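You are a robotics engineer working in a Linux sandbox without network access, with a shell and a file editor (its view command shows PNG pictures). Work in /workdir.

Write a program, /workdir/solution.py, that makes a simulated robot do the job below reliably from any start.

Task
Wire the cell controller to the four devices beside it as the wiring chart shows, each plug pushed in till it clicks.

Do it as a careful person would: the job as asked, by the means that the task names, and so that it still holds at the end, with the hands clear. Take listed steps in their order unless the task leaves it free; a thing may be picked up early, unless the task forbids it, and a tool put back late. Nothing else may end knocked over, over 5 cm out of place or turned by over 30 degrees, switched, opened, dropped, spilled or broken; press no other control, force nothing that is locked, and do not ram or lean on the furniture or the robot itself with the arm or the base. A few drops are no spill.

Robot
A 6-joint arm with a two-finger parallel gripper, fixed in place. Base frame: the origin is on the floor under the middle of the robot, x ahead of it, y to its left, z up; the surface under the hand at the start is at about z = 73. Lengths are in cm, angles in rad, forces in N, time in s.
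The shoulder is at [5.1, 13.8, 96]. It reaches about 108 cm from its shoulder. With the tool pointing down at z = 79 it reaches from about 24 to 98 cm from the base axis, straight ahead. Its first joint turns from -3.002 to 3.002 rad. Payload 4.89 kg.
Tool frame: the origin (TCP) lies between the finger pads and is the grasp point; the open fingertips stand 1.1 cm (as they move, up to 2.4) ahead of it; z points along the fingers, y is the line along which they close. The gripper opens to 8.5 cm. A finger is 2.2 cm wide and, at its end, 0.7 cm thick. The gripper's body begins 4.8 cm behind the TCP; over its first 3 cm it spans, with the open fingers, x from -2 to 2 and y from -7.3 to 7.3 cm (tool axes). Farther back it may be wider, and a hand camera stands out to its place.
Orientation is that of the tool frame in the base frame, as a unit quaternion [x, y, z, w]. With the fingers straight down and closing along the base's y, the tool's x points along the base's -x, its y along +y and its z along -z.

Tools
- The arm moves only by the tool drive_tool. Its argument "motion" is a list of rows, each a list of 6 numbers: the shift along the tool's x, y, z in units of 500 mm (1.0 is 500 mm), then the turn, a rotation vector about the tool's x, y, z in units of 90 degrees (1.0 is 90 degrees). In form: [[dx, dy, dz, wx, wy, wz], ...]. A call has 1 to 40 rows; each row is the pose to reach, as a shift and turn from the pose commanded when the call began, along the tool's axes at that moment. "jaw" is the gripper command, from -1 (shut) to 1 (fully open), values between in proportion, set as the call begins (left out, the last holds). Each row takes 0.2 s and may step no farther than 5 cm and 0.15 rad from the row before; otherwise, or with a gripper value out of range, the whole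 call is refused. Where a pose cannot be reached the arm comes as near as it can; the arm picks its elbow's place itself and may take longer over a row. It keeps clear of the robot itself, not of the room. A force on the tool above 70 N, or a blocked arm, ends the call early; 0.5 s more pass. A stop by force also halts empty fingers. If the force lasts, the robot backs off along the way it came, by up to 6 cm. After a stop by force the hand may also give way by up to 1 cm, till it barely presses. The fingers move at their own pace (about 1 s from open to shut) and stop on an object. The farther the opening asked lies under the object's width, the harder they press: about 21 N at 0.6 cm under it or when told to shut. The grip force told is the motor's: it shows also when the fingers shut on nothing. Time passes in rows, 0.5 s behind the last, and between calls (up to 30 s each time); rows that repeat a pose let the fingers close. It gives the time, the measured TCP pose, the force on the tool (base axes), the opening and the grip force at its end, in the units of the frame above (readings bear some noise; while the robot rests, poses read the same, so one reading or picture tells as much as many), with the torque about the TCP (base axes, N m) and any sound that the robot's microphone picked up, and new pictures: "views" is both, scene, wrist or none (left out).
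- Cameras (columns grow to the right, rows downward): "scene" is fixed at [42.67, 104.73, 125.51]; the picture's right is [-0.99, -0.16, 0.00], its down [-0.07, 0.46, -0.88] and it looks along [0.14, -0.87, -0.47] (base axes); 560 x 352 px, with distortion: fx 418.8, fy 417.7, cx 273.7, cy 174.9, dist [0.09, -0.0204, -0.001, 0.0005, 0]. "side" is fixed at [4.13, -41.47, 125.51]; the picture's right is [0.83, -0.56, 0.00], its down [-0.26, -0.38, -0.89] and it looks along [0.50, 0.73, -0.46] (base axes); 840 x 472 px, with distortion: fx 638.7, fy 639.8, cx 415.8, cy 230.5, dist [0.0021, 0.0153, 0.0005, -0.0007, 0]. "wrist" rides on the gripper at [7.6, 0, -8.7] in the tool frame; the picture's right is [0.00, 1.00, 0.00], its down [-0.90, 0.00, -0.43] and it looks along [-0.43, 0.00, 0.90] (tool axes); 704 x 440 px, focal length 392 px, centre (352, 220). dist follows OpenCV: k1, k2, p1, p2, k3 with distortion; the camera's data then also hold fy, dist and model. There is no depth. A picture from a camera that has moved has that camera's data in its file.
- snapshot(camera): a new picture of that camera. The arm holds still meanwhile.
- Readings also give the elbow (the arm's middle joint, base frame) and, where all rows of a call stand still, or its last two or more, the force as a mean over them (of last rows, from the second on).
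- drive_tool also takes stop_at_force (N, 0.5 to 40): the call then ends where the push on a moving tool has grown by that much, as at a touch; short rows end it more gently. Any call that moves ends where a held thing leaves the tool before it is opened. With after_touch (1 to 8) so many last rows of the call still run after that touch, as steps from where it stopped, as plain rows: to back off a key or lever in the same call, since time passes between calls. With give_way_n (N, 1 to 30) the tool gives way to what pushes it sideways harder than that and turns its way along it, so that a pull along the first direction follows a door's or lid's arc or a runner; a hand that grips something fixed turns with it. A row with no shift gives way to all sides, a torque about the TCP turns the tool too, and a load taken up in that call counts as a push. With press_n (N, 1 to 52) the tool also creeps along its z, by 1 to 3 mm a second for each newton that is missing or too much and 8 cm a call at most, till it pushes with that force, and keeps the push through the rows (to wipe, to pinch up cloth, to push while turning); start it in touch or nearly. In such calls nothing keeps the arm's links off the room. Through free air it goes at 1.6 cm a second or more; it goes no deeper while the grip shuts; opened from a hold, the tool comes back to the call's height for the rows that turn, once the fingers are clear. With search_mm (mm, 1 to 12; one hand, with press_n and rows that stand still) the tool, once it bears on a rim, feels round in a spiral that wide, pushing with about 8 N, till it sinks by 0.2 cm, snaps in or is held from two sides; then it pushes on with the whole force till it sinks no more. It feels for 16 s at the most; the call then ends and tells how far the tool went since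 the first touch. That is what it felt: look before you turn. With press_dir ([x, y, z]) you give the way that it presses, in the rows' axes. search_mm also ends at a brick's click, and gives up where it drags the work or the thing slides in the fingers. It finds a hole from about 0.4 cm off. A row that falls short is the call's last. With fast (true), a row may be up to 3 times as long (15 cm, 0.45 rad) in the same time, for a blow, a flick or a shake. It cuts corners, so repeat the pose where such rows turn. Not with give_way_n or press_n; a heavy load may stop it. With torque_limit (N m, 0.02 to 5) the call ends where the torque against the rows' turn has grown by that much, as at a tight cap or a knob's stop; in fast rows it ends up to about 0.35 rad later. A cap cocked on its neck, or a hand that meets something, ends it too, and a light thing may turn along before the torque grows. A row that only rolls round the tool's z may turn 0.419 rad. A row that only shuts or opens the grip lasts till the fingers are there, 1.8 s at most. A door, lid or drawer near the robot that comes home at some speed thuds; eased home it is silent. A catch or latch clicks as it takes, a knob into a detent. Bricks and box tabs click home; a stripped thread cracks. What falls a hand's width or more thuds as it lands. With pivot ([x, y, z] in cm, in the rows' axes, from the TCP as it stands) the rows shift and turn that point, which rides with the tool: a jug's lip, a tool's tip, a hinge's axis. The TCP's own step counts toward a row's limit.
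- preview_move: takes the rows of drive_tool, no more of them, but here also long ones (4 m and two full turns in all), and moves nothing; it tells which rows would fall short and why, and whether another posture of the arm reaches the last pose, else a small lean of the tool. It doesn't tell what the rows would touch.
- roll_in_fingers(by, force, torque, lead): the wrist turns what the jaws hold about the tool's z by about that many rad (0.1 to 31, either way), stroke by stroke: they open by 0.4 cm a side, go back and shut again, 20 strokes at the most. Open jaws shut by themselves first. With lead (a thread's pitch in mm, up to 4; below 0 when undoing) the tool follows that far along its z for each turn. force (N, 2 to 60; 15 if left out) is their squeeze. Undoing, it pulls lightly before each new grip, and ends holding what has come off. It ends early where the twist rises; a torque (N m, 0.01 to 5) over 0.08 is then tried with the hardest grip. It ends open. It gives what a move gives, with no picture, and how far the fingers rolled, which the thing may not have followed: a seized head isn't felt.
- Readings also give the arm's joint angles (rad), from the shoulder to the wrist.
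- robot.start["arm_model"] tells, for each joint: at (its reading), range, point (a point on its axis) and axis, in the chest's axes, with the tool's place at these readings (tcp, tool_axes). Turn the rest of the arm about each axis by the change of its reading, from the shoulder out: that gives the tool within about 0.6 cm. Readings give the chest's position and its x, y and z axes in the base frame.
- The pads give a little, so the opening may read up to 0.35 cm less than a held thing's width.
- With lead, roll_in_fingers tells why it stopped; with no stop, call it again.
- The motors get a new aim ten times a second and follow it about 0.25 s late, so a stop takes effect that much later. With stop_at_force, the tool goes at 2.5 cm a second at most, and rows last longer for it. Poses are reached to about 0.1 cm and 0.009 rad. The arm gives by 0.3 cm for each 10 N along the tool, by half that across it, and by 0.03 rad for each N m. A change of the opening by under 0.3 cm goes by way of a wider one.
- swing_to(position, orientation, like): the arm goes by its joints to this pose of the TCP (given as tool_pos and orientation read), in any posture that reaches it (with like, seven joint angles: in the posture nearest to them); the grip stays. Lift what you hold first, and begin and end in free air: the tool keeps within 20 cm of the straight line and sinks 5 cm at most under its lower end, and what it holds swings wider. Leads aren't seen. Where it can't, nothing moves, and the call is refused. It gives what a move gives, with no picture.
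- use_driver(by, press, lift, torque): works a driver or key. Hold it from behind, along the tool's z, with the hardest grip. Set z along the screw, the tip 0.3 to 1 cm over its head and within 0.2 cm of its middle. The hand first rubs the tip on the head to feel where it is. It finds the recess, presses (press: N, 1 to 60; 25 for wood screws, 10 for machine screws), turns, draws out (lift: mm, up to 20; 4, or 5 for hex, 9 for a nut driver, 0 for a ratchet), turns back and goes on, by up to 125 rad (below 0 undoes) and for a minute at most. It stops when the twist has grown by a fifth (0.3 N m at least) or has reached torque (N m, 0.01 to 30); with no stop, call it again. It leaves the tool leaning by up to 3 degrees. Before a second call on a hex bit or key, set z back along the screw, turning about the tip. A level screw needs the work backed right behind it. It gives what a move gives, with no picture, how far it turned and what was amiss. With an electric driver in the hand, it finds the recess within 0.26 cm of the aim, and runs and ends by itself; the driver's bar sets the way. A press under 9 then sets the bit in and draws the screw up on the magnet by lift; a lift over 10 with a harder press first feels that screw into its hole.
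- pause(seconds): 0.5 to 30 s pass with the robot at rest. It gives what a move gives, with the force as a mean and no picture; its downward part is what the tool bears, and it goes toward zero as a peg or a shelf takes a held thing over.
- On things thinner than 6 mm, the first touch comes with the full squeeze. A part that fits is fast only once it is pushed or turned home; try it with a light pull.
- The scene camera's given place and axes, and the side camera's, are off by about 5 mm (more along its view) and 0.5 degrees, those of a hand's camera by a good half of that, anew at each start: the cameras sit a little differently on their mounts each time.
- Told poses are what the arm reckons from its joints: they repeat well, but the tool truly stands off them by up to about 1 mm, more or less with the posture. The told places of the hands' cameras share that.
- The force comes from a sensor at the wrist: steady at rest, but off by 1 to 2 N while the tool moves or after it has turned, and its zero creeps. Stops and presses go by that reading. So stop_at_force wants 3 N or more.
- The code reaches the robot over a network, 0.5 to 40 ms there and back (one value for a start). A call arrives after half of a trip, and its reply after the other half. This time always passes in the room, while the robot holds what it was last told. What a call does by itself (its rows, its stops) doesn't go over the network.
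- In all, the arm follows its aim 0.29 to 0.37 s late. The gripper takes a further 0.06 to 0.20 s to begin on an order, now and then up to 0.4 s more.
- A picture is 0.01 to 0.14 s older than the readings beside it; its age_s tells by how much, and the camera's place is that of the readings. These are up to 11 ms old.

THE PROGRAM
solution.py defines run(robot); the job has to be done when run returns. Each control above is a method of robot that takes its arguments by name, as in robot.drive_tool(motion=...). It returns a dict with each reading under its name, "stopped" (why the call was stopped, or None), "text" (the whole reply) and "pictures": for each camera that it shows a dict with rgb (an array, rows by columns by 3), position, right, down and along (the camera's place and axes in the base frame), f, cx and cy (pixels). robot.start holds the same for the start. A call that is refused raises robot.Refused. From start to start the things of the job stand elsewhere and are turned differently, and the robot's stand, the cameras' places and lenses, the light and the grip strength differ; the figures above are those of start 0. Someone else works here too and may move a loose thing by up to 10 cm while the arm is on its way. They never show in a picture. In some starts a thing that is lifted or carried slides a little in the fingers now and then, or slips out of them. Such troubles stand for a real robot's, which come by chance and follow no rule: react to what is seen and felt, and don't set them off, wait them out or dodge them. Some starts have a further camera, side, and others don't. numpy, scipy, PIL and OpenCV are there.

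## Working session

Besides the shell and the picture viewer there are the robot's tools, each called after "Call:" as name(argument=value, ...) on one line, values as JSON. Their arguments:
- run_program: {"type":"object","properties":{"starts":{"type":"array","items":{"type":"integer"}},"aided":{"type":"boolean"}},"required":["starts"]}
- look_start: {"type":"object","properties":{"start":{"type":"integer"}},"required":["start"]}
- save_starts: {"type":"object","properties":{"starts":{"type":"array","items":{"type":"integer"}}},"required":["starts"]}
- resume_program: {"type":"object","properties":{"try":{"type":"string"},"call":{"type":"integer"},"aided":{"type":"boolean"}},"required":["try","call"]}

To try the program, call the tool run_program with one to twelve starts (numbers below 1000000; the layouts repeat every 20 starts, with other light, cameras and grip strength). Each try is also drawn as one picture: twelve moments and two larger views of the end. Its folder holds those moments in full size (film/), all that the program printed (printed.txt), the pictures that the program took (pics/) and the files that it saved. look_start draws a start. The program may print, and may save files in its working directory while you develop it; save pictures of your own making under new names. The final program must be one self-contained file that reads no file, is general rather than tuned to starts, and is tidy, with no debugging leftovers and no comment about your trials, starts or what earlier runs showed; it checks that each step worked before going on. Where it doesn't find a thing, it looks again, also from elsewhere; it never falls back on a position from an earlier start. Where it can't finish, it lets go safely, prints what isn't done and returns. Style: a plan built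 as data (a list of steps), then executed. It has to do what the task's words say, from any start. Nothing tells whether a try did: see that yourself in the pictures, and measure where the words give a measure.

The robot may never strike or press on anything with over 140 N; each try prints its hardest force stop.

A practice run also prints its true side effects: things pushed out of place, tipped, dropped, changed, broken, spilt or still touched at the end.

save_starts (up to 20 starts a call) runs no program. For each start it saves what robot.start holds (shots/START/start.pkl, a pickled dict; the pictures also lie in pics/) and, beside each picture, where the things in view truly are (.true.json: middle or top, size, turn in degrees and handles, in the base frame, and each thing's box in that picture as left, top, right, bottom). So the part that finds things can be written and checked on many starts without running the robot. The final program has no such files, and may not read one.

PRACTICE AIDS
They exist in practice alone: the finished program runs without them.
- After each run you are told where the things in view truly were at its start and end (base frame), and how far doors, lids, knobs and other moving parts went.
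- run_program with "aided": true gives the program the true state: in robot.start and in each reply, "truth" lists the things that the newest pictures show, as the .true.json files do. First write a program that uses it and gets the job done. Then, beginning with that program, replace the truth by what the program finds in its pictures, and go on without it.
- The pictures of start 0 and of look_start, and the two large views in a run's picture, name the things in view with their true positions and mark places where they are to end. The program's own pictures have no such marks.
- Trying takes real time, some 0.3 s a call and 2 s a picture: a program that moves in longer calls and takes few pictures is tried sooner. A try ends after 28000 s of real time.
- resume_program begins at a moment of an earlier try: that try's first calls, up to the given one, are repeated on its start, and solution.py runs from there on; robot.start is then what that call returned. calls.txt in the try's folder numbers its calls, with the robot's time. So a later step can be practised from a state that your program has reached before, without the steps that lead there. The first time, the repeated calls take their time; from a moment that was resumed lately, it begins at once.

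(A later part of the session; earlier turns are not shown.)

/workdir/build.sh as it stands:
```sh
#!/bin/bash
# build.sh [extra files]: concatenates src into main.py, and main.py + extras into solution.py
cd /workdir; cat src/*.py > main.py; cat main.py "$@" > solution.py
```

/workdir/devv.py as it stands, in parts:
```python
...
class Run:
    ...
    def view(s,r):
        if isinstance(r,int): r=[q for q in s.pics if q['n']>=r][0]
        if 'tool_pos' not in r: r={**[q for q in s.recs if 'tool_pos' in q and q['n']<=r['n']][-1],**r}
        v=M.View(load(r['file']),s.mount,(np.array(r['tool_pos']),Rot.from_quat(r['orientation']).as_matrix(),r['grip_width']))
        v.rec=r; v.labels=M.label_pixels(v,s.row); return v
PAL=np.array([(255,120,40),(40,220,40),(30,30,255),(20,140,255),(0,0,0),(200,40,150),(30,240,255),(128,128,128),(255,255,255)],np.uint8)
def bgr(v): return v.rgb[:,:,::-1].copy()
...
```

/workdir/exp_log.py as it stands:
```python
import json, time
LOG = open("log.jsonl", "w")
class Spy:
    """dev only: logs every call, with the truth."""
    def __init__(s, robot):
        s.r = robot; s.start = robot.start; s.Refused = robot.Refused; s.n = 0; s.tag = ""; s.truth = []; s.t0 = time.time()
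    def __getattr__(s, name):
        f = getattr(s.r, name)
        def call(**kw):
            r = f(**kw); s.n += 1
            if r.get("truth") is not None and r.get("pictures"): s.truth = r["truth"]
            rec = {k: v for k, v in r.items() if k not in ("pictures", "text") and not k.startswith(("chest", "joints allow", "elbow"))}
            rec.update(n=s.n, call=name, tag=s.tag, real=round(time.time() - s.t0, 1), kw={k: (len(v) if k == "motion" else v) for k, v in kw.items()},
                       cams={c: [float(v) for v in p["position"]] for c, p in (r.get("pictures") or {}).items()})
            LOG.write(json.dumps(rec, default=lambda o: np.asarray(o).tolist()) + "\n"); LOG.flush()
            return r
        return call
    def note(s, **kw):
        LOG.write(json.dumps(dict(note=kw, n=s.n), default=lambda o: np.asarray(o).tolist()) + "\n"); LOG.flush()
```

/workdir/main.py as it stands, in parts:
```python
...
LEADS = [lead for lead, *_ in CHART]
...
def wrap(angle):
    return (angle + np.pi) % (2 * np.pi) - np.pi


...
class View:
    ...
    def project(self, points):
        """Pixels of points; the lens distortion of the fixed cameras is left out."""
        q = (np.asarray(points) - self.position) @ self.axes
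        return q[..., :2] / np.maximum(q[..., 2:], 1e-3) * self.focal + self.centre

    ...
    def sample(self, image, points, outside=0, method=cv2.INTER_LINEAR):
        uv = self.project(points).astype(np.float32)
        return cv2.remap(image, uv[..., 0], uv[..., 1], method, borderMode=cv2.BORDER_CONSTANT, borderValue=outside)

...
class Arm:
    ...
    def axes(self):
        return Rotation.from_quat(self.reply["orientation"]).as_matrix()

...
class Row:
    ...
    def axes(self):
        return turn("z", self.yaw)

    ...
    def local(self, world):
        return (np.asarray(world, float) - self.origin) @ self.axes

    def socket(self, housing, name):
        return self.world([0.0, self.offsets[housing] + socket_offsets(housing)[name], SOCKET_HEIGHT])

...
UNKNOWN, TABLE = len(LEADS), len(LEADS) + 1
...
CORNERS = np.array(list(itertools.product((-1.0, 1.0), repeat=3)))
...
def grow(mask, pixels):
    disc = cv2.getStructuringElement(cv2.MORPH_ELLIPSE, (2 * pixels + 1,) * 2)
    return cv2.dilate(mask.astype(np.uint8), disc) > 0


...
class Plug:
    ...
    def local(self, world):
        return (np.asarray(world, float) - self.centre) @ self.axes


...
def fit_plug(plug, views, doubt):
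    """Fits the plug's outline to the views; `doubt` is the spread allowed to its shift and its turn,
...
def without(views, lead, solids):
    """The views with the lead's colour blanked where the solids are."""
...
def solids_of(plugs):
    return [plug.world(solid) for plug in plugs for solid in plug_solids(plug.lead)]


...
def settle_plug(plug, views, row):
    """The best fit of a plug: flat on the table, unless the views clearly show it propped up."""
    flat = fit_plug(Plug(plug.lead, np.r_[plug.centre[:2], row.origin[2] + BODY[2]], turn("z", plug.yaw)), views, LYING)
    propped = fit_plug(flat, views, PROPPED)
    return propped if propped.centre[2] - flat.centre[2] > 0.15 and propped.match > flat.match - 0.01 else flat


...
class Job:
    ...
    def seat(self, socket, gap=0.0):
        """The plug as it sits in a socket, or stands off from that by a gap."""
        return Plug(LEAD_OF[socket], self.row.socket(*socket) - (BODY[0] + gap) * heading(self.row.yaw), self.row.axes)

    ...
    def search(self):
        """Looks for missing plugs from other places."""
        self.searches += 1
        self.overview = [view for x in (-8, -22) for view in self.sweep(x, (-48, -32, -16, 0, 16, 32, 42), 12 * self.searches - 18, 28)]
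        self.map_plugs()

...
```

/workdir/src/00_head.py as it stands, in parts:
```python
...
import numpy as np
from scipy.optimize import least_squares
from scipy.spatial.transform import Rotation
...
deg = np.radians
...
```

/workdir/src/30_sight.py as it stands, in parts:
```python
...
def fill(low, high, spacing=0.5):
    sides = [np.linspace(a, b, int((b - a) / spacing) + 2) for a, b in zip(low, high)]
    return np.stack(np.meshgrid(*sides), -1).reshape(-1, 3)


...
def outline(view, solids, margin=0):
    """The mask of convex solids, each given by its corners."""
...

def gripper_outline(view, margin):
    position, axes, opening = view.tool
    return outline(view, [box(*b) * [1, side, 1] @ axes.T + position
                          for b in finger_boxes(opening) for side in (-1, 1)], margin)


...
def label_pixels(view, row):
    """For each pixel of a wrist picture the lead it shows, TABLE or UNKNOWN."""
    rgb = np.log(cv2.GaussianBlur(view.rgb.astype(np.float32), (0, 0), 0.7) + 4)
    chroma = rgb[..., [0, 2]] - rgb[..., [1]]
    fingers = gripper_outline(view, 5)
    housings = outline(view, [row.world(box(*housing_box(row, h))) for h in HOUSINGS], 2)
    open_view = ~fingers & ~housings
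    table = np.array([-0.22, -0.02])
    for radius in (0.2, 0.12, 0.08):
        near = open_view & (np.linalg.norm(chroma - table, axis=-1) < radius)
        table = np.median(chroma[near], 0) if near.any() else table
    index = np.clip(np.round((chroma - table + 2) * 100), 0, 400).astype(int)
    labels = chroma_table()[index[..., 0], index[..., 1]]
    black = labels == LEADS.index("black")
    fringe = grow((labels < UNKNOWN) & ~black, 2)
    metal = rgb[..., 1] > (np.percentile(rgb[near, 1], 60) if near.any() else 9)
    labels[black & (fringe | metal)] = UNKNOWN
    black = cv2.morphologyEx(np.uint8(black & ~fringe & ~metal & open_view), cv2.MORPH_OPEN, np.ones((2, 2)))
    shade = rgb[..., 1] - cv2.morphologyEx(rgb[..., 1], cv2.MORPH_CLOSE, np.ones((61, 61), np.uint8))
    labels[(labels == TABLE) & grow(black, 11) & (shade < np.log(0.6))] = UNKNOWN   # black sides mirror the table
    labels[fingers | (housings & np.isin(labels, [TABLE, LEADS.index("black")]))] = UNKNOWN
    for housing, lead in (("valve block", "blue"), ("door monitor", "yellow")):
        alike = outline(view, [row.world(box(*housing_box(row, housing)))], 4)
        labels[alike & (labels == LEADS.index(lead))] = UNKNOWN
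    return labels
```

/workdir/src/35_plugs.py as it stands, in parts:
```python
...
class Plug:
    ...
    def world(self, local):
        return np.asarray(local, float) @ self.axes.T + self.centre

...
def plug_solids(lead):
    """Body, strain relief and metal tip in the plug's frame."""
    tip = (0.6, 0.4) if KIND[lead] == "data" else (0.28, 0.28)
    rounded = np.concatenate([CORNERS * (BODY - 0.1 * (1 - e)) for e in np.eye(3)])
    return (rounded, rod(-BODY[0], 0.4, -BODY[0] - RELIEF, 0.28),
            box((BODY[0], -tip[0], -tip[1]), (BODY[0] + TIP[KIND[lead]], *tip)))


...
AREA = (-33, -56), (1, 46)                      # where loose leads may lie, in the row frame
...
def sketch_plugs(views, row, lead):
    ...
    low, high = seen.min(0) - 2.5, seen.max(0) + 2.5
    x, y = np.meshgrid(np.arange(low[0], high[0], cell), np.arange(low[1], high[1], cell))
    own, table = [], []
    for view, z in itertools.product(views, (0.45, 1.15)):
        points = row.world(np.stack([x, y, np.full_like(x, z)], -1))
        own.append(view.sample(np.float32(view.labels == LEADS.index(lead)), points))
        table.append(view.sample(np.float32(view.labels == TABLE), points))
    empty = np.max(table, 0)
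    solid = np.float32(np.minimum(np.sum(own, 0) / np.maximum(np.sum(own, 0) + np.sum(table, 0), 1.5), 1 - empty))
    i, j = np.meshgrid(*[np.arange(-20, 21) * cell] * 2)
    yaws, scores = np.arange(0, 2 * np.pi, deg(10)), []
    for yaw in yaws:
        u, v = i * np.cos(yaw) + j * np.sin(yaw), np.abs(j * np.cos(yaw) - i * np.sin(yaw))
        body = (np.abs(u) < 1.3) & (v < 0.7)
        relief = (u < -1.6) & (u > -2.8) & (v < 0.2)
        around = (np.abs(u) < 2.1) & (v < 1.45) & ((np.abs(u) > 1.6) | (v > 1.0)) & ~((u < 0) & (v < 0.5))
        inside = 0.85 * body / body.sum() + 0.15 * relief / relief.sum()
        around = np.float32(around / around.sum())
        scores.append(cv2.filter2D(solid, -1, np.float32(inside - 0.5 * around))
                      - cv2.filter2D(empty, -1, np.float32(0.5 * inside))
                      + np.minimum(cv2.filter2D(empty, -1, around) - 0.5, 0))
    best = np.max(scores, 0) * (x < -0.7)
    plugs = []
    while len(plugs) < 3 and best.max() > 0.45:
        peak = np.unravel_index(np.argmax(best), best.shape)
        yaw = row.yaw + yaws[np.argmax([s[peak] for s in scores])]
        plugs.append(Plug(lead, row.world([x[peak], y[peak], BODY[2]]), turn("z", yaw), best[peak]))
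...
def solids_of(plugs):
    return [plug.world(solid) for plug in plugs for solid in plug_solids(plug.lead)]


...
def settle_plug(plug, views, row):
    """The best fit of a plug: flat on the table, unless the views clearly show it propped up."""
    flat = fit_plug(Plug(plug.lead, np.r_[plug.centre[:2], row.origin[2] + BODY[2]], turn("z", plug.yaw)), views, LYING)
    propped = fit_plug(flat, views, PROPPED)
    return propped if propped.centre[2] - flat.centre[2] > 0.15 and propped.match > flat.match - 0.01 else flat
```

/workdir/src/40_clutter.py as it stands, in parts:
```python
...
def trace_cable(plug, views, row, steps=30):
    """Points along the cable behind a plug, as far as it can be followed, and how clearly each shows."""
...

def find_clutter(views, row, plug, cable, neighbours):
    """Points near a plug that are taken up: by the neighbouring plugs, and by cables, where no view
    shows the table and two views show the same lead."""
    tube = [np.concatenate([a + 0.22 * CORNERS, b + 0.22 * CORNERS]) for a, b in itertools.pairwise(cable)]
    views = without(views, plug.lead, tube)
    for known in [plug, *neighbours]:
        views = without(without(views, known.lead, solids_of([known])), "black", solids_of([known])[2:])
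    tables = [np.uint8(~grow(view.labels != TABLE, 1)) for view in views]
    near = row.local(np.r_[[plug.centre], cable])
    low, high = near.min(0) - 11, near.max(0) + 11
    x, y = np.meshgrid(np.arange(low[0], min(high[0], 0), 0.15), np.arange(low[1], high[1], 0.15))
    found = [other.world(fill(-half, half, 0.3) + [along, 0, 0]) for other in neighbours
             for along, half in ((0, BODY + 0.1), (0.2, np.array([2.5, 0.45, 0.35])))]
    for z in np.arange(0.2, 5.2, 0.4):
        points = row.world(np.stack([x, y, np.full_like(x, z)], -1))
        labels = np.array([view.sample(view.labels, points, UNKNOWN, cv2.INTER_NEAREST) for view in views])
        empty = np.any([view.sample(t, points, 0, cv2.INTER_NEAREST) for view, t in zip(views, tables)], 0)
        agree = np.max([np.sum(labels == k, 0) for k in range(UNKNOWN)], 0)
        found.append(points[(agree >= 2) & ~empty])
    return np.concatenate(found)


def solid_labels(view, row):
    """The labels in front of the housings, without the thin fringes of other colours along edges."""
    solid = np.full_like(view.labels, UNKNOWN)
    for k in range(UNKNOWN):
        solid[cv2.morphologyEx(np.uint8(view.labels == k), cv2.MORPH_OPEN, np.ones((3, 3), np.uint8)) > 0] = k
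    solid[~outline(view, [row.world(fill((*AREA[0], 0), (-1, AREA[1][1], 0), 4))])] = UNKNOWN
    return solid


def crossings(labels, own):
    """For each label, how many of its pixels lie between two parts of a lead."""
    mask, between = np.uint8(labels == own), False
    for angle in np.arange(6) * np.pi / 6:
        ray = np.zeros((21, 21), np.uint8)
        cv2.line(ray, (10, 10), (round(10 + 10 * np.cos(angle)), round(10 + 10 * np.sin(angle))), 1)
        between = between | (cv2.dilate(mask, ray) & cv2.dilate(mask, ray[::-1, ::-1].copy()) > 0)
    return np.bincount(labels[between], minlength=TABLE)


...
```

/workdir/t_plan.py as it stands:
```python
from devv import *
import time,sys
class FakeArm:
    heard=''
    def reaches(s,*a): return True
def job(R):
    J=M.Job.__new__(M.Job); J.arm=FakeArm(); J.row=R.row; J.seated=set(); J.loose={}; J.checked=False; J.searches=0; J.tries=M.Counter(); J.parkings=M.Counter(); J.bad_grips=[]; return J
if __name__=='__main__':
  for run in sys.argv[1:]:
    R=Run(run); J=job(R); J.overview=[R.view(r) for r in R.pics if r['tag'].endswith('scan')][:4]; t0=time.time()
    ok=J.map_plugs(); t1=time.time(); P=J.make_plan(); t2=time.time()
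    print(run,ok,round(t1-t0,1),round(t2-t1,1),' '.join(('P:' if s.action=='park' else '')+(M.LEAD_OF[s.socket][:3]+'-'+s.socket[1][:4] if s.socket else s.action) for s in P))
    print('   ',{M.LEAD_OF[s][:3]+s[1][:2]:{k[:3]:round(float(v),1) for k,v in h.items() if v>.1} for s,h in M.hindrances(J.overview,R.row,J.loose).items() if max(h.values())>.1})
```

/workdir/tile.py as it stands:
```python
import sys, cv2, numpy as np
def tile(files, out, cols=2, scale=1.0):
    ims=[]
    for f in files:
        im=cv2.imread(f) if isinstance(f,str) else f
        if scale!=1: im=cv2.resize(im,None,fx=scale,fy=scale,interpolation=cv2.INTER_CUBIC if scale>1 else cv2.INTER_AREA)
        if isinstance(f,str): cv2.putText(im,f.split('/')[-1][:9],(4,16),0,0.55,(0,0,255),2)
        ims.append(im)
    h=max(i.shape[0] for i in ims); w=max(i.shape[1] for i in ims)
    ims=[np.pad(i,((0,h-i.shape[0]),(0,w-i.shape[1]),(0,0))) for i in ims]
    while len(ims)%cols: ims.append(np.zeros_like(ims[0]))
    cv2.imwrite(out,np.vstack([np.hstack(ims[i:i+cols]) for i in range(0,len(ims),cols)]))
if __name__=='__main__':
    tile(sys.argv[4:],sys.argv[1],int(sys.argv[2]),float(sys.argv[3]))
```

View /workdir/v/a.png

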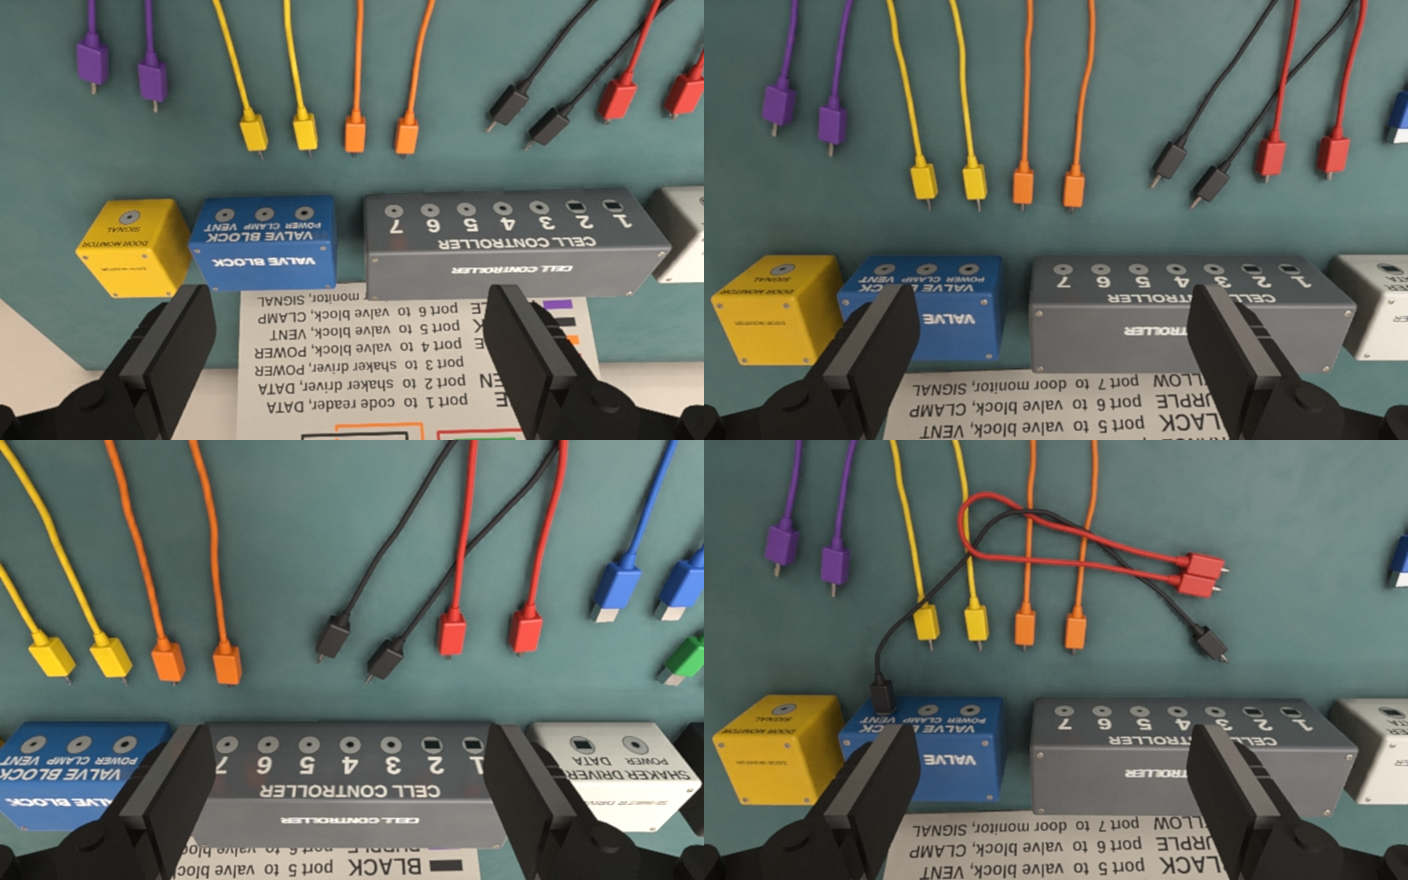

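```bash
cd /workdir
python - <<'E'
from devv import *
import os
F=[]
for run in sorted(d for d in os.listdir('runs') if d.startswith('009')):
    R=Run(run); rs=[r for r in R.recs if 'tool_pos' in r]
    for a,b in zip(rs,rs[1:]):
        if a['tag'].endswith('enter') and b['tag'].endswith('push_home'):
            f=np.array(a.get('mean force',a['contact_force']))@R.row.axes
            F.append((round(-f[0],1),round(f[1],1),round(f[2],1),run[9:],a['n'],a['tag'].split()[0],a.get('heard'),'search' if 'search_mm' in a['kw'] else ''))
F.sort(); print(len(F),np.percentile([f[0] for f in F],[0,25,50,75,90])); print(F[-12:])
R=Run('009_start22')
for n in (403,461):
    g=[r for r in R.recs if r['n']==n and 'note' in r and 'plug' in r['note']][0]['note']['plug']; p=M.Plug(g['lead'],np.array(g['centre']),np.array(g['axes']))
    V=[R.view(k) for k in (n-2,n-1,n,n+1)]
    for nm,q in (('flat',p),('settle',M.settle_plug(p,V,R.row)),('free',M.fit_plug(p,V,M.PROPPED)),('free2',M.fit_plug(M.fit_plug(p,V,M.PROPPED),V,M.PROPPED))):
        print(n,nm,R.row.local(q.centre).round(2),np.degrees(Rot.from_matrix(R.row.axes.T@q.axes).as_euler('ZYX')).round(1),round(q.match,3))
E
```

```text
110 [1.3   3.625 4.35  6.175 7.21 ]
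[(np.float64(7.2), np.float64(2.4), np.float64(3.0), '22', 81, 'orange', None, ''), (np.float64(7.3), np.float64(-2.7), np.float64(1.9), '31', 107, 'red', None, ''), (np.float64(7.3), np.float64(1.7), np.float64(0.8), '27', 342, 'green', None, ''), (np.float64(7.4), np.float64(1.4), np.float64(1.0), '35', 191, 'red', None, ''), (np.float64(7.5), np.float64(-1.2), np.float64(1.2), '30', 80, 'orange', None, ''), (np.float64(7.5), np.float64(1.6), np.float64(1.2), '35', 382, 'orange', None, ''), (np.float64(7.6), np.float64(0.2), np.float64(0.7), '30', 303, 'red', None, ''), (np.float64(7.6), np.float64(0.8), np.float64(1.8), '23', 350, 'yellow', None, ''), (np.float64(7.8), np.float64(-2.3), np.float64(-1.0), '23', 116, 'orange', None, ''), (np.float64(8.7), np.float64(-4.9), np.float64(6.7), '28', 518, 'orange', None, ''), (np.float64(8.7), np.float64(0.7), np.float64(2.2), '22', 412, 'yellow', None, ''), (np.float64(9.1), np.float64(-1.3), np.float64(1.9), '27', 86, 'orange', None, '')]
403 flat [ -7.87 -31.61   0.7 ] [-9.  0.  0.] 0.0
403 settle [ -7.86 -31.61   0.7 ] [-9.  0.  0.] 0.975
403 free [ -7.9  -31.61   0.83] [-8.9  8.3 -2. ] 0.99
403 free2 [ -7.89 -31.61   0.83] [-9.   8.2 -2.1] 0.99
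461 flat [ -7.59 -31.59   0.7 ] [-9.1  0.   0. ] 0.0
461 settle [ -7.58 -31.58   0.7 ] [-9.  0.  0.] 0.974
461 free [ -7.63 -31.58   0.85] [-9.1  8.7 -1.5] 0.994
461 free2 [ -7.63 -31.58   0.85] [-9.   8.7 -1.5] 0.994
```

```bash
cd /workdir && python - <<'E'
from devv import *
import os
# twin motion: first end connect followed later by the twin's inspection (only when no park/pull of that lead between)
for run in sorted(d for d in os.listdir('runs') if d.startswith('009')):
    R=Run(run); G=[(r['n'],r['note']) for r in R.recs if 'grip' in r.get('note',{})]
    for i,(n,g) in enumerate(G):
        lead=g['plug']['lead']; tw=[q for q in g['neighbours'] if q['lead']==lead]
        if g['act']=='connect' and g['grip']['use']=='wire' and tw and i+1<len(G):
            nx=[(j,h) for j,(m,h) in enumerate(G) if j>i and h['plug']['lead']==lead][:1]
            if not nx or nx[0][0]-i>2: continue
            L=lambda p:R.row.local(np.array(p['centre']))[:2]; Y=lambda p:np.degrees(M.wrap(np.arctan2(p['axes'][1][0],p['axes'][0][0])-R.row.yaw))
            a,b,c=L(g['plug']),L(tw[0]),L(nx[0][1]['plug']); s=R.row.local(R.row.socket(*g['socket']))[:2]-[1.4,0]
            sg=np.sign(a[1]-b[1])
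            print(run[9:],lead[:3],'fwd %.0f away %.0f -> twin fwd %.1f follow %.1f  yaw %.0f->%.0f'%(s[0]-a[0],sg*(s[1]-a[1]),c[0]-b[0],sg*(c[1]-b[1]),-sg*Y(tw[0]),-sg*Y(nx[0][1]['plug'])))
E
```

```text
22 yel fwd 8 away 14 -> twin fwd 0.3 follow 0.5  yaw 5->47
22 gre fwd 12 away 22 -> twin fwd 0.1 follow 2.6  yaw -25->66
22 bla fwd 3 away 23 -> twin fwd -0.9 follow 1.4  yaw 43->48
22 pur fwd 22 away 18 -> twin fwd 0.1 follow -0.0  yaw 47->48
22 pur fwd 25 away -4 -> twin fwd 3.7 follow 7.2  yaw -13->-61
23 bla fwd 6 away 25 -> twin fwd -2.1 follow 5.9  yaw 5->64
23 red fwd 3 away 3 -> twin fwd -1.0 follow -0.1  yaw 15->18
23 gre fwd 4 away -14 -> twin fwd -1.1 follow 2.8  yaw 17->-53
23 pur fwd 12 away -7 -> twin fwd 0.0 follow 0.0  yaw 5->5
23 pur fwd 13 away 20 -> twin fwd 11.4 follow -4.3  yaw -9->54
26 bla fwd 5 away 23 -> twin fwd -2.0 follow 4.2  yaw 3->57
26 pur fwd 10 away 23 -> twin fwd 0.8 follow 1.2  yaw -13->49
26 red fwd 6 away 3 -> twin fwd 0.1 follow -0.0  yaw -7->-2
26 gre fwd 7 away -13 -> twin fwd 0.0 follow -0.3  yaw -22->-48
26 ora fwd 3 away 13 -> twin fwd -0.0 follow -0.2  yaw -53->-53
27 yel fwd 4 away 15 -> twin fwd 0.4 follow 0.4  yaw 11->49
27 bla fwd 2 away -27 -> twin fwd -4.0 follow 1.7  yaw -1->-50
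27 red fwd 9 away 3 -> twin fwd 0.4 follow 0.0  yaw -19->3
27 blu fwd 2 away 6 -> twin fwd -0.0 follow 0.0  yaw -11->-6
27 gre fwd 8 away 24 -> twin fwd -0.1 follow 3.6  yaw 29->68
28 gre fwd 6 away -10 -> twin fwd 1.0 follow 1.9  yaw 9->-51
28 pur fwd 11 away 22 -> twin fwd 0.5 follow 0.8  yaw 25->78
28 ora fwd 18 away -2 -> twin fwd 0.1 follow -2.2  yaw 5->39
30 yel fwd 7 away 15 -> twin fwd 0.3 follow 0.6  yaw -15->43
30 pur fwd 8 away 19 -> twin fwd 4.5 follow -0.0  yaw 0->26
30 bla fwd 3 away 23 -> twin fwd -0.7 follow 1.0  yaw 36->45
30 blu fwd 9 away 13 -> twin fwd -1.4 follow -1.6  yaw 3->73
30 gre fwd 10 away -12 -> twin fwd 0.6 follow 1.0  yaw -5->-64
31 bla fwd 7 away 24 -> twin fwd -1.2 follow 3.7  yaw 13->68
31 red fwd 4 away 6 -> twin fwd 2.6 follow -1.6  yaw 4->21
31 gre fwd 3 away 24 -> twin fwd -2.0 follow 4.6  yaw 25->56
31 ora fwd 3 away 9 -> twin fwd 1.4 follow 0.2  yaw -14->-25
31 yel fwd 13 away 14 -> twin fwd 0.0 follow -2.0  yaw -19->55
31 pur fwd 15 away -8 -> twin fwd 1.3 follow -0.6  yaw -5->-2
35 yel fwd 2 away 18 -> twin fwd 0.7 follow 0.3  yaw -20->5
35 ora fwd 9 away 1 -> twin fwd 1.8 follow -0.9  yaw -18->5
35 pur fwd 14 away -7 -> twin fwd 7.7 follow -2.3  yaw 4->-22
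35 gre fwd 7 away 23 -> twin fwd -0.1 follow 0.5  yaw 35->65
35 blu fwd 7 away 5 -> twin fwd 0.0 follow 2.7  yaw 14->13
35 blu fwd 19 away -2 -> twin fwd 0.6 follow 0.1  yaw -11->29
```

```bash
cd /workdir
cat >> devv.py <<'E'
def P(d): return M.Plug(d['lead'],np.array(d['centre']),np.array(d['axes']))
def cases(runs,pat='',only=None):
    """(name,R,note,plug,close views,overview views) for each grip"""
    import re
    for run in runs:
        R=Run(run)
        for r in R.recs:
            g=r.get('note',{})
            if 'grip' in g and re.search(pat,g['grip']['use']) and (only is None or f"{run[9:]}:{r['n']}" in only):
                pics=[q for q in R.pics if q['n']<=r['n']]; k=len(pics)-3; j=k
                while j>0 and pics[j-1]['tag'].endswith('scan'): j-=1
                yield f"{run[9:]}:{r['n']}",R,g,P(g['plug']),[R.view(q) for q in pics[k:]],(lambda R=R,s=pics[j:k][-4:]:[R.view(q) for q in s]),r['n']
E
cat > t_pitch.py <<'E'
from devv import *
import os
out=[]
for name,R,g,p,V,ov,n in cases(sorted(d for d in os.listdir('runs') if d.startswith('009'))[::2],'wire'):
    V=V+[R.view(n+1)]
    V=M.without(V,p.lead,M.solids_of([P(q) for q in g['neighbours'] if q['lead']==p.lead]))
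    f=M.fit_plug(p,V,M.LYING); q=M.fit_plug(f,V,M.PROPPED)
    e=np.degrees(Rot.from_matrix(f.axes.T@q.axes).as_euler('ZYX'))
    out.append((abs(e[1]),name,p.lead,round(q.centre[2]-f.centre[2],2),e.round(1).tolist(),round(f.match,3),round(q.match-f.match,3)))
out.sort(reverse=True)
for o in out[:14]: print(*o[1:])
print(len(out),np.percentile([o[4][1] for o in out],[10,50,90]),np.percentile([o[4][2] for o in out],[10,50,90]),np.percentile([o[3] for o in out],[10,50,90]))
E
time python t_pitch.py
```

```text
28:465 yellow 0.36 [1.7, 15.7, -0.2] 0.896 0.098
22:461 yellow 0.15 [-0.1, 8.7, -1.5] 0.974 0.021
28:173 red 0.2 [-1.8, 8.7, -2.9] 0.979 0.017
22:403 yellow 0.13 [0.1, 8.3, -2.0] 0.975 0.016
26:557 yellow 0.26 [-1.3, -3.7, -17.4] 0.88 0.115
31:239 yellow -0.02 [-0.6, 2.9, -4.1] 0.994 -0.0
22:585 purple -0.02 [-1.1, -2.7, 4.6] 0.871 -0.001
26:471 blue -0.07 [-0.3, 2.1, -2.7] 0.98 0.007
31:14 black -0.13 [-0.5, 1.6, -6.8] 0.986 0.005
22:371 black -0.11 [-0.0, -1.6, -6.2] 0.99 0.002
26:71 black -0.13 [0.1, -1.5, -6.4] 0.988 0.003
28:14 black -0.04 [0.1, 1.4, 0.4] 0.992 0.0
31:77 blue 0.0 [-0.1, 1.3, -2.5] 0.991 -0.0
26:50 black -0.1 [-0.9, 1.2, -7.8] 0.991 0.001
63 [-0.68  0.7   1.56] [-6.08 -1.1   1.06] [-0.108 -0.01   0.03 ]
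real	0m36.584s
user	1m1.096s
sys	0m0.229s
```

```bash
cd /workdir && cp -r src src_v2 && python - <<'E'
p='src/35_plugs.py'; s=open(p).read()
old=s[s.index("    return propped if propped.centre[2]"):]
s=s.replace(old,'''    rise = propped.centre[2] - flat.centre[2]
    clearly = rise > 0.15 or rise > 0.03 and abs(propped.axes[2, 0]) > deg(3.5)
    return propped if clearly and propped.match > flat.match - 0.005 else flat


''')
open(p,'w').write(s)
p='src/40_clutter.py'; s=open(p).read()
old=s[s.index("def find_clutter"):s.index("def solid_labels")]
new='''def find_cables(views, row, plug, cable, neighbours):
    """Points along the middles of the cables near a plug, other than its own: where no view shows the table,
    and the views agree on a lead better than they do just above, below and beside."""
    views = without(views, plug.lead, [np.r_[a + 0.22 * CORNERS, b + 0.22 * CORNERS] for a, b in itertools.pairwise(cable)])
    for known in [plug, *neighbours]:
        views = without(without(views, known.lead, solids_of([known])), "black", solids_of([known])[2:])
    tables = [np.uint8(~grow(view.labels != TABLE, 1)) for view in views]
    x, y, _ = row.local(plug.centre)
    grid = np.stack(np.meshgrid(np.arange(0.2, 5.5, 0.2), np.arange(x - 13, min(x + 9, 0), 0.15),
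                                np.arange(y - 10, y + 10, 0.15), indexing="ij"), -1)[..., [1, 2, 0]]
    points = row.world(grid.reshape(-1, *grid.shape[2:]))
    labels = np.array([view.sample(view.labels, points, UNKNOWN, cv2.INTER_NEAREST) for view in views])
    empty = np.any([view.sample(t, points, 0, cv2.INTER_NEAREST) for view, t in zip(views, tables)], 0)
    found = [np.zeros((0, 3))]
    for k in range(UNKNOWN):
        maybe = (np.sum(labels == k, 0) >= 2) & ~empty
        if maybe.any():
            score = np.zeros(maybe.shape, np.float32)
            for view in views:
                soft = cv2.GaussianBlur(np.float32(view.labels == k), (0, 0), 2)
                score[maybe] += map_coordinates(soft, view.project(points[maybe]).T[::-1], order=1)
            best = maximum_filter(score.reshape(grid.shape[:3]), (13, 5, 5)).reshape(score.shape)
            found.append(points[maybe & (score > 0.93 * best) & (score > 1.3)])
    return np.concatenate(found)


'''
s=s.replace(old,new); open(p,'w').write(s)
p='src/00_head.py'; s=open(p).read()
s=s.replace("from scipy.optimize","from scipy.ndimage import map_coordinates, maximum_filter\nfrom scipy.optimize"); open(p,'w').write(s)
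E
./build.sh exp_log.py exp_dev.py
cat > t_cab.py <<'E'
from t_plan import *
only=sys.argv[1].split(','); ims=[]
for name,R,g,p,V,ov,n in cases(sorted({'009_start'+o.split(':')[0] for o in only}),'',only):
    J=job(R); nb=[P(q) for q in g['neighbours']]+[J.seat(tuple(s)) for s in g['seated']]
    p=M.settle_plug(p,V,R.row); cab,_=M.trace_cable(p,V,R.row); O=ov(); t0=time.time()
    C=M.find_cables(V+O,R.row,p,cab,nb); print(name,len(C),len(O),round(time.time()-t0,2))
    v=V[1]; im=bgr(v); c=v.project(p.centre).astype(int); x0=np.clip(c[0]-130,0,444); y0=np.clip(c[1]-160,0,180); im=cv2.resize(im[y0:y0+260,x0:x0+260],(330,330))
    tp=np.full((330,330,3),255,np.uint8); L=R.row.local(C)-R.row.local(p.centre)*[1,1,0]
    f=lambda q:(np.stack([165+q[...,1]*20,200+q[...,0]*20],-1)).astype(np.int32)
    for s in M.solids_of([p]+nb): cv2.polylines(tp,[cv2.convexHull(f(R.row.local(s)-R.row.local(p.centre)))],True,(0,0,0),1)
    col=cv2.applyColorMap(np.uint8(np.clip(L[:,2]/4,0,1)*255)[:,None],cv2.COLORMAP_JET)[:,0]
    for k in np.argsort(L[:,2]): cv2.circle(tp,tuple(f(L[k]).tolist()),1,col[k].tolist(),-1)
    cv2.putText(tp,name,(3,15),0,.5,(0,0,0)); ims+=[im,tp]
tile(ims,'v/a.png',4)
E
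python t_cab.py 27:98,27:161,22:152,28:270,28:314,28:35
```

```text
22:152 1200 4 0.48
27:98 1133 4 0.31
27:161 450 4 0.4
28:35 4706 4 0.42
28:270 1406 2 0.34
28:314 1607 4 0.49
```

View /workdir/v/a.png

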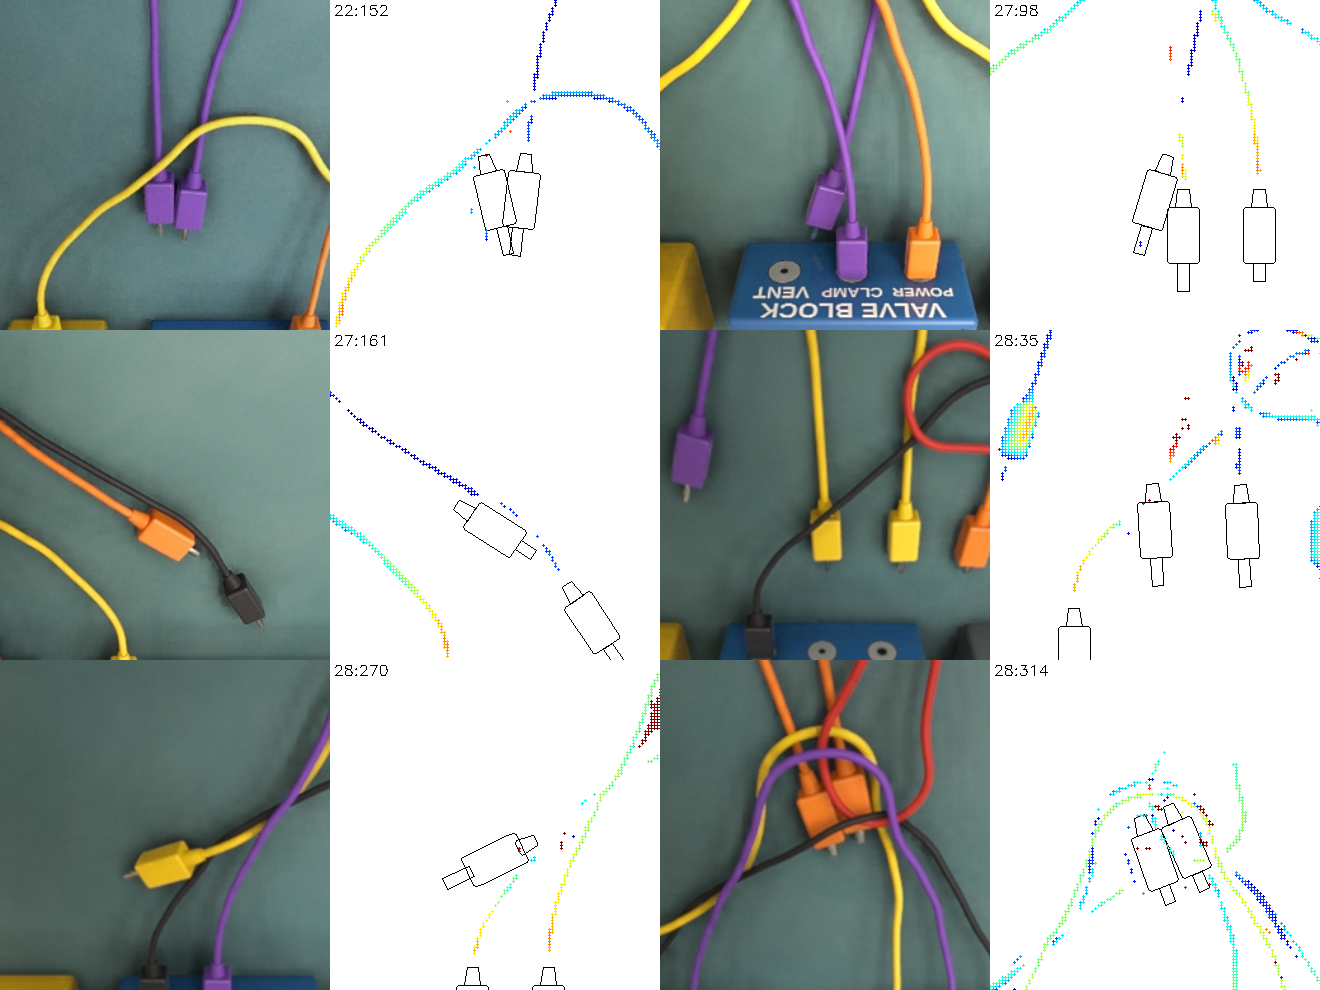

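```bash
cd /workdir && cat > t_blk3.py <<'E'
from t_plan import *
only=sys.argv[1].split(','); ims=[]
for name,R,g,p,V,ov,n in cases(sorted({'009_start'+o.split(':')[0] for o in only}),'',only):
  for v in V[:2]:
    c=v.project(p.world([-1,0,0])).astype(int); x0=np.clip(c[0]-50,0,604); y0=np.clip(c[1]-50,0,340)
    ims+=[cv2.resize(i[y0:y0+100,x0:x0+100],None,fx=3,fy=3,interpolation=cv2.INTER_NEAREST) for i in (bgr(v),PAL[v.labels])]
tile(ims,'v/a.png',4)
E
python t_blk3.py 27:161,28:270,28:35
```

```text
(no output)
```

View /workdir/v/a.png

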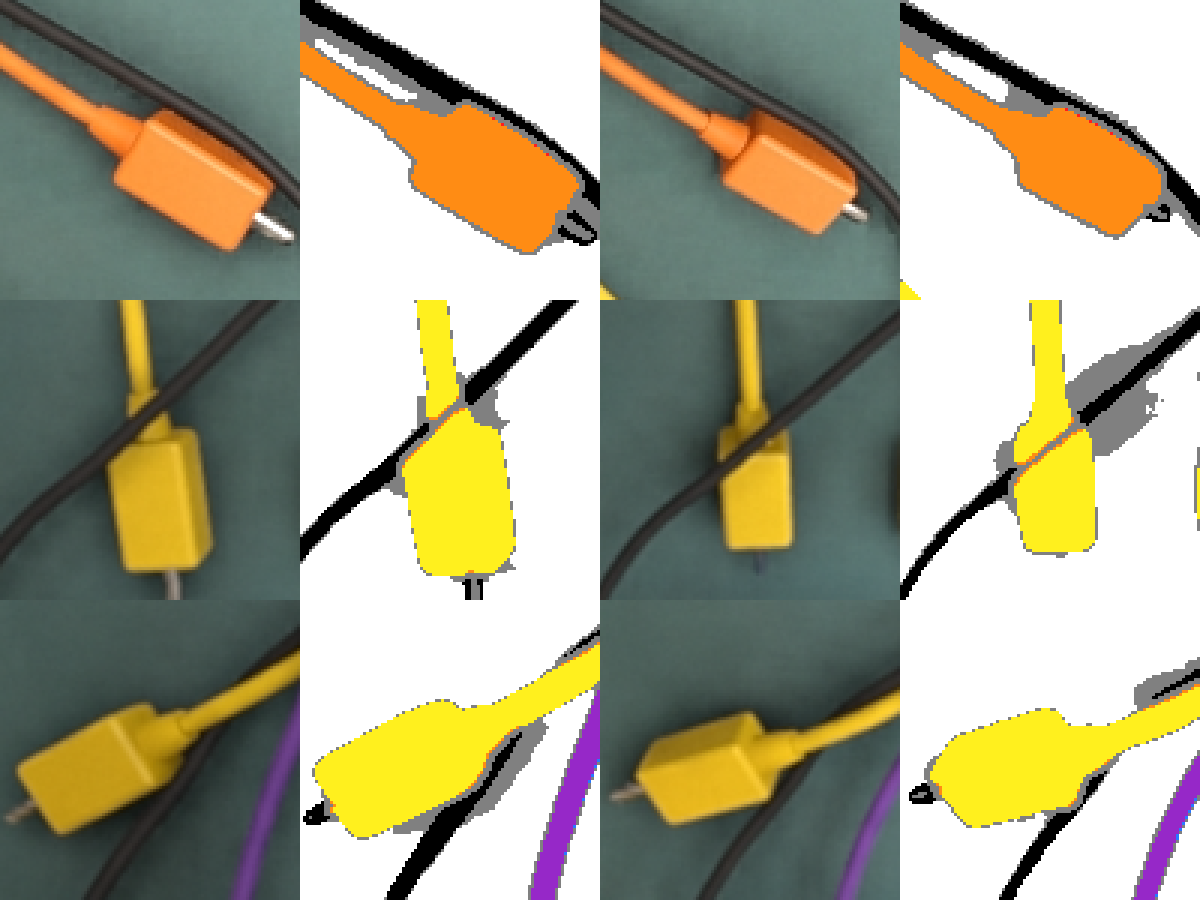

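```bash
cd /workdir && python - <<'E'
p='src/30_sight.py'; s=open(p).read()
old=s[s.index('    black = labels == LEADS.index("black")'):s.index('    shade = rgb')]
new='''    level = np.percentile(rgb[near, 1], 60) if near.any() else 9
    black = labels == LEADS.index("black")
    doubtful = grow((labels < UNKNOWN) & ~black, 2) | (rgb[..., 1] > level)     # colour fringes, metal
    labels[black & doubtful] = UNKNOWN
    dull = (np.ptp(rgb, axis=-1) < 0.42) & (rgb.max(-1) < level - 0.2) & (labels != TABLE)
    labels[solid(dull, 3)] = LEADS.index("black")
    black = solid(black & ~doubtful & open_view, 2)
'''
s=s.replace(old,new)
s=s.replace('''def gripper_outline''','''def solid(mask, pixels):
    """The parts of a mask that are at least that wide."""
    return cv2.morphologyEx(mask.astype(np.uint8), cv2.MORPH_OPEN, np.ones((pixels, pixels), np.uint8)) > 0


def gripper_outline''')
open(p,'w').write(s)
p='src/40_clutter.py'; s=open(p).read()
old=s[s.index('    solid = np.full_like'):s.index('def crossings')]
new='''    labels = np.full_like(view.labels, UNKNOWN)
    for k in range(UNKNOWN):
        labels[solid(view.labels == k, 3)] = k
    labels[~outline(view, [row.world(fill((*AREA[0], 0), (-1, AREA[1][1], 0), 4))])] = UNKNOWN
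    return labels


'''
s=s.replace(old,new)
s=s.replace('''    views = without(views, plug.lead, [np.r_''','''    told = [view.labels for view in views]
    views = without(views, plug.lead, [np.r_''')
s=s.replace('''    labels = np.array([view.sample(view.labels, points, UNKNOWN, cv2.INTER_NEAREST) for view in views])
    empty = np.any([view.sample(t, points, 0''','''    labels = np.array([view.sample(t, points, UNKNOWN, cv2.INTER_NEAREST) for view, t in zip(views, told)])
    empty = np.any([view.sample(t, points, 0''')
s=s.replace('''            found.append(points[maybe & (score > 0.93 * best) & (score > 1.3)])''','''            against = np.sum((labels < UNKNOWN) & (labels != k), 0) * (points[..., 2] > row.origin[2] + 1.5)
            found.append(points[maybe & (score > 0.93 * best) & (score > 1.2 + 0.6 * against)])''')
open(p,'w').write(s)
p='src/35_plugs.py'; s=open(p).read()
s=s.replace("    solid = np.float32(np.minimum(np.sum(own","    filled = np.float32(np.minimum(np.sum(own").replace("cv2.filter2D(solid,","cv2.filter2D(filled,").replace("[plug.world(solid) for plug in plugs for solid in plug_solids(plug.lead)]","[plug.world(part) for plug in plugs for part in plug_solids(plug.lead)]")
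open(p,'w').write(s)
E
./build.sh exp_log.py exp_dev.py; python t_blk3.py 27:161,28:270,28:35; cp v/a.png v/b.png; python t_cab.py 27:98,27:161,22:152,28:270,28:314,28:35
```

```text
22:152 1221 4 0.43
27:98 1131 4 0.35
27:161 516 4 0.44
28:35 4655 4 0.43
28:270 1183 2 0.38
28:314 1574 4 0.61
```

View /workdir/v/a.png

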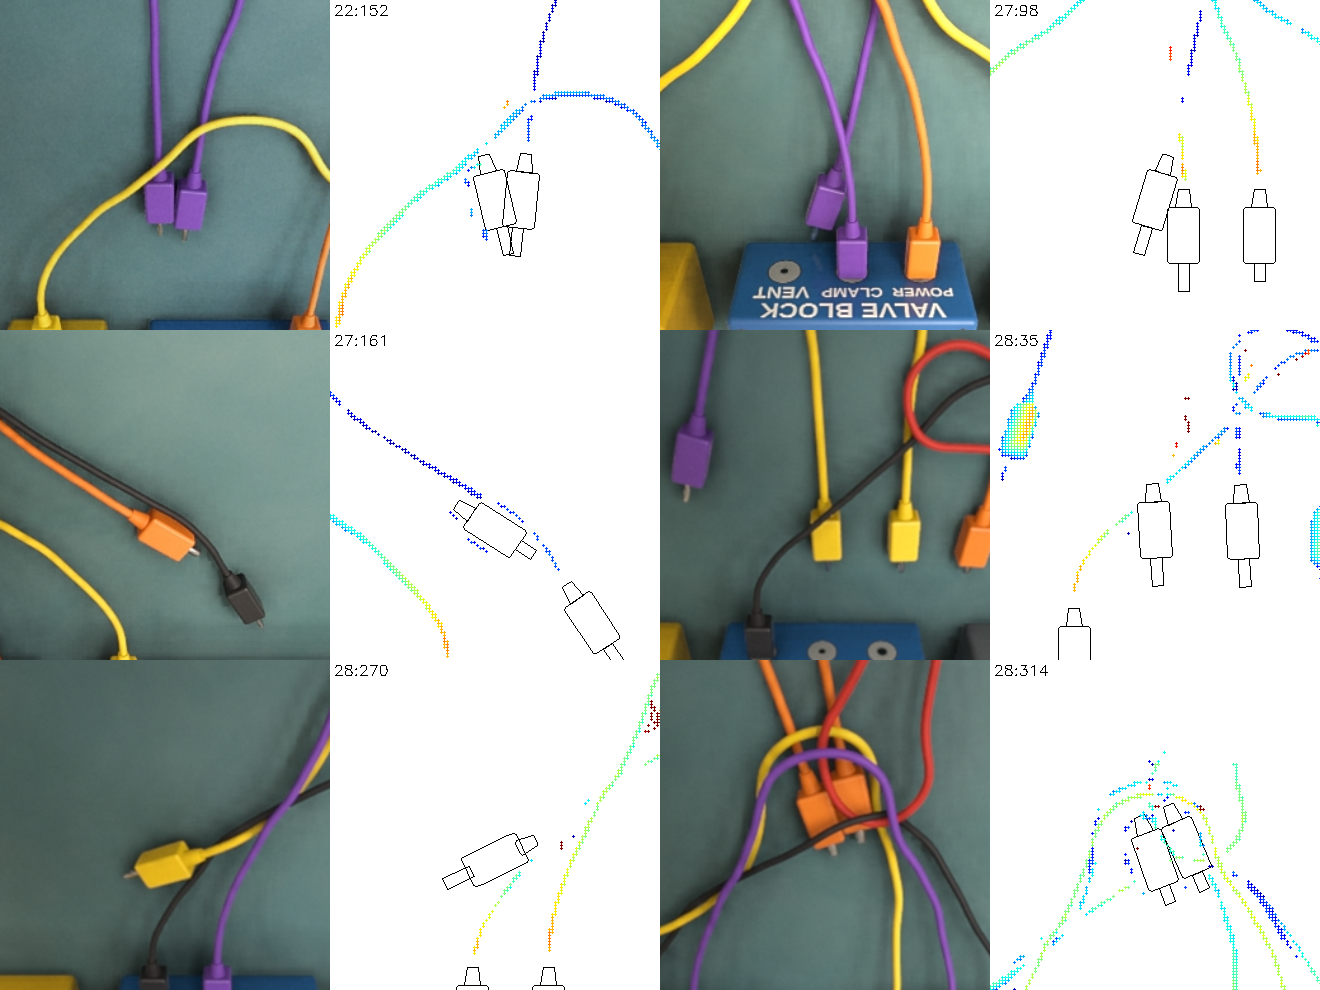

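View /workdir/v/b.png

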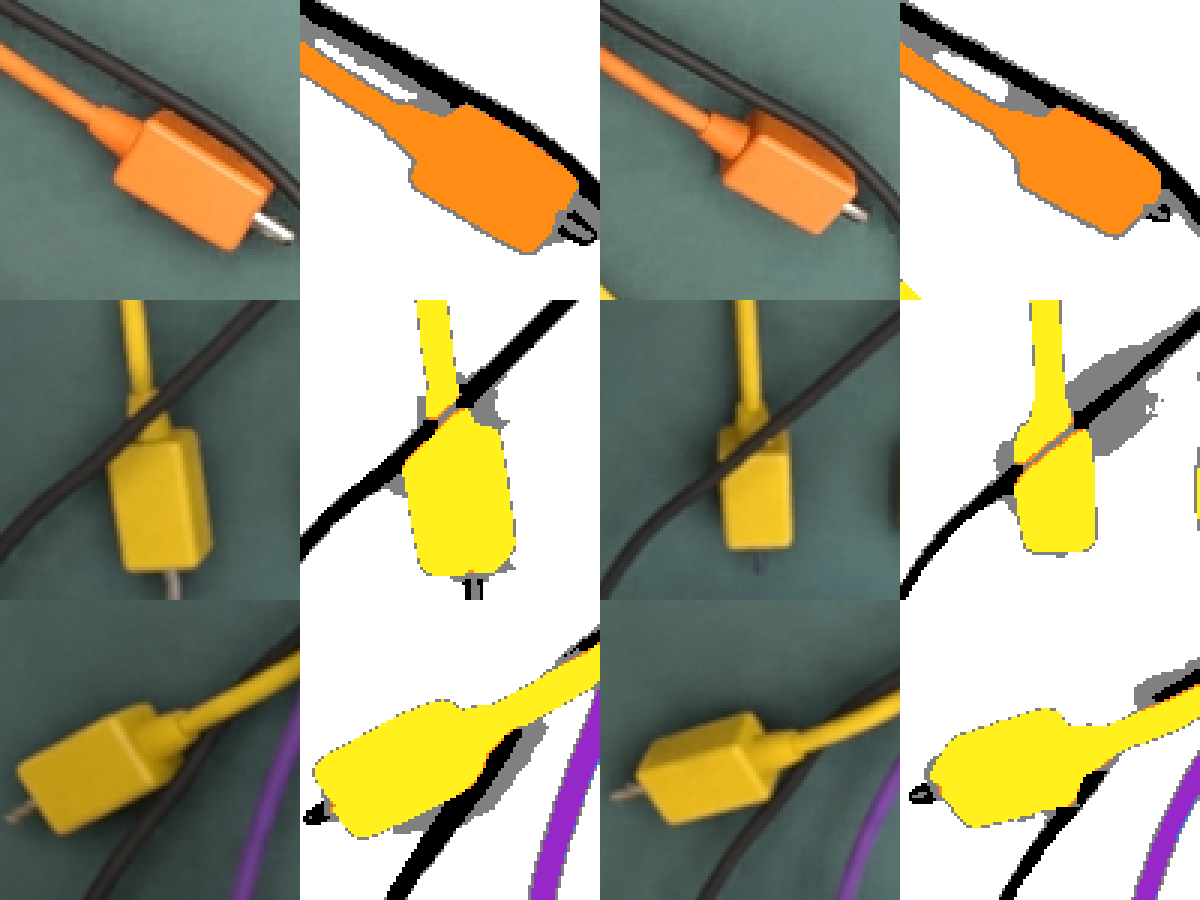

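```bash
cd /workdir && python - <<'E'
p='src/30_sight.py'; s=open(p).read()
old=s[s.index('    dull = (np.ptp'):s.index('    black = solid(black')]
new='''    light = rgb.max(-1)
    valley = light < cv2.morphologyEx(light, cv2.MORPH_CLOSE, np.ones((11, 11), np.uint8)) + np.log(0.5)
    labels[solid(valley & (np.ptp(rgb, axis=-1) < 0.75) & (labels != TABLE), 3)] = LEADS.index("black")
'''
s=s.replace(old,new); open(p,'w').write(s)
E
./build.sh exp_log.py exp_dev.py; python t_blk3.py 28:35,28:314;  cp v/a.png v/b.png; python t_cab.py 27:161,28:314,28:35,22:152; python - <<'E'
import cv2,numpy as np
a=cv2.imread('/workdir/v/a.png'); b=cv2.imread('/workdir/v/b.png'); b=cv2.resize(b,(a.shape[1],b.shape[0]*a.shape[1]//b.shape[1]),interpolation=cv2.INTER_NEAREST); cv2.imwrite('/workdir/v/a.png',np.vstack([b,a]))
E
```

```text
22:152 1200 4 0.48
27:161 486 4 0.43
28:35 4645 4 0.42
28:314 1601 4 0.5
```

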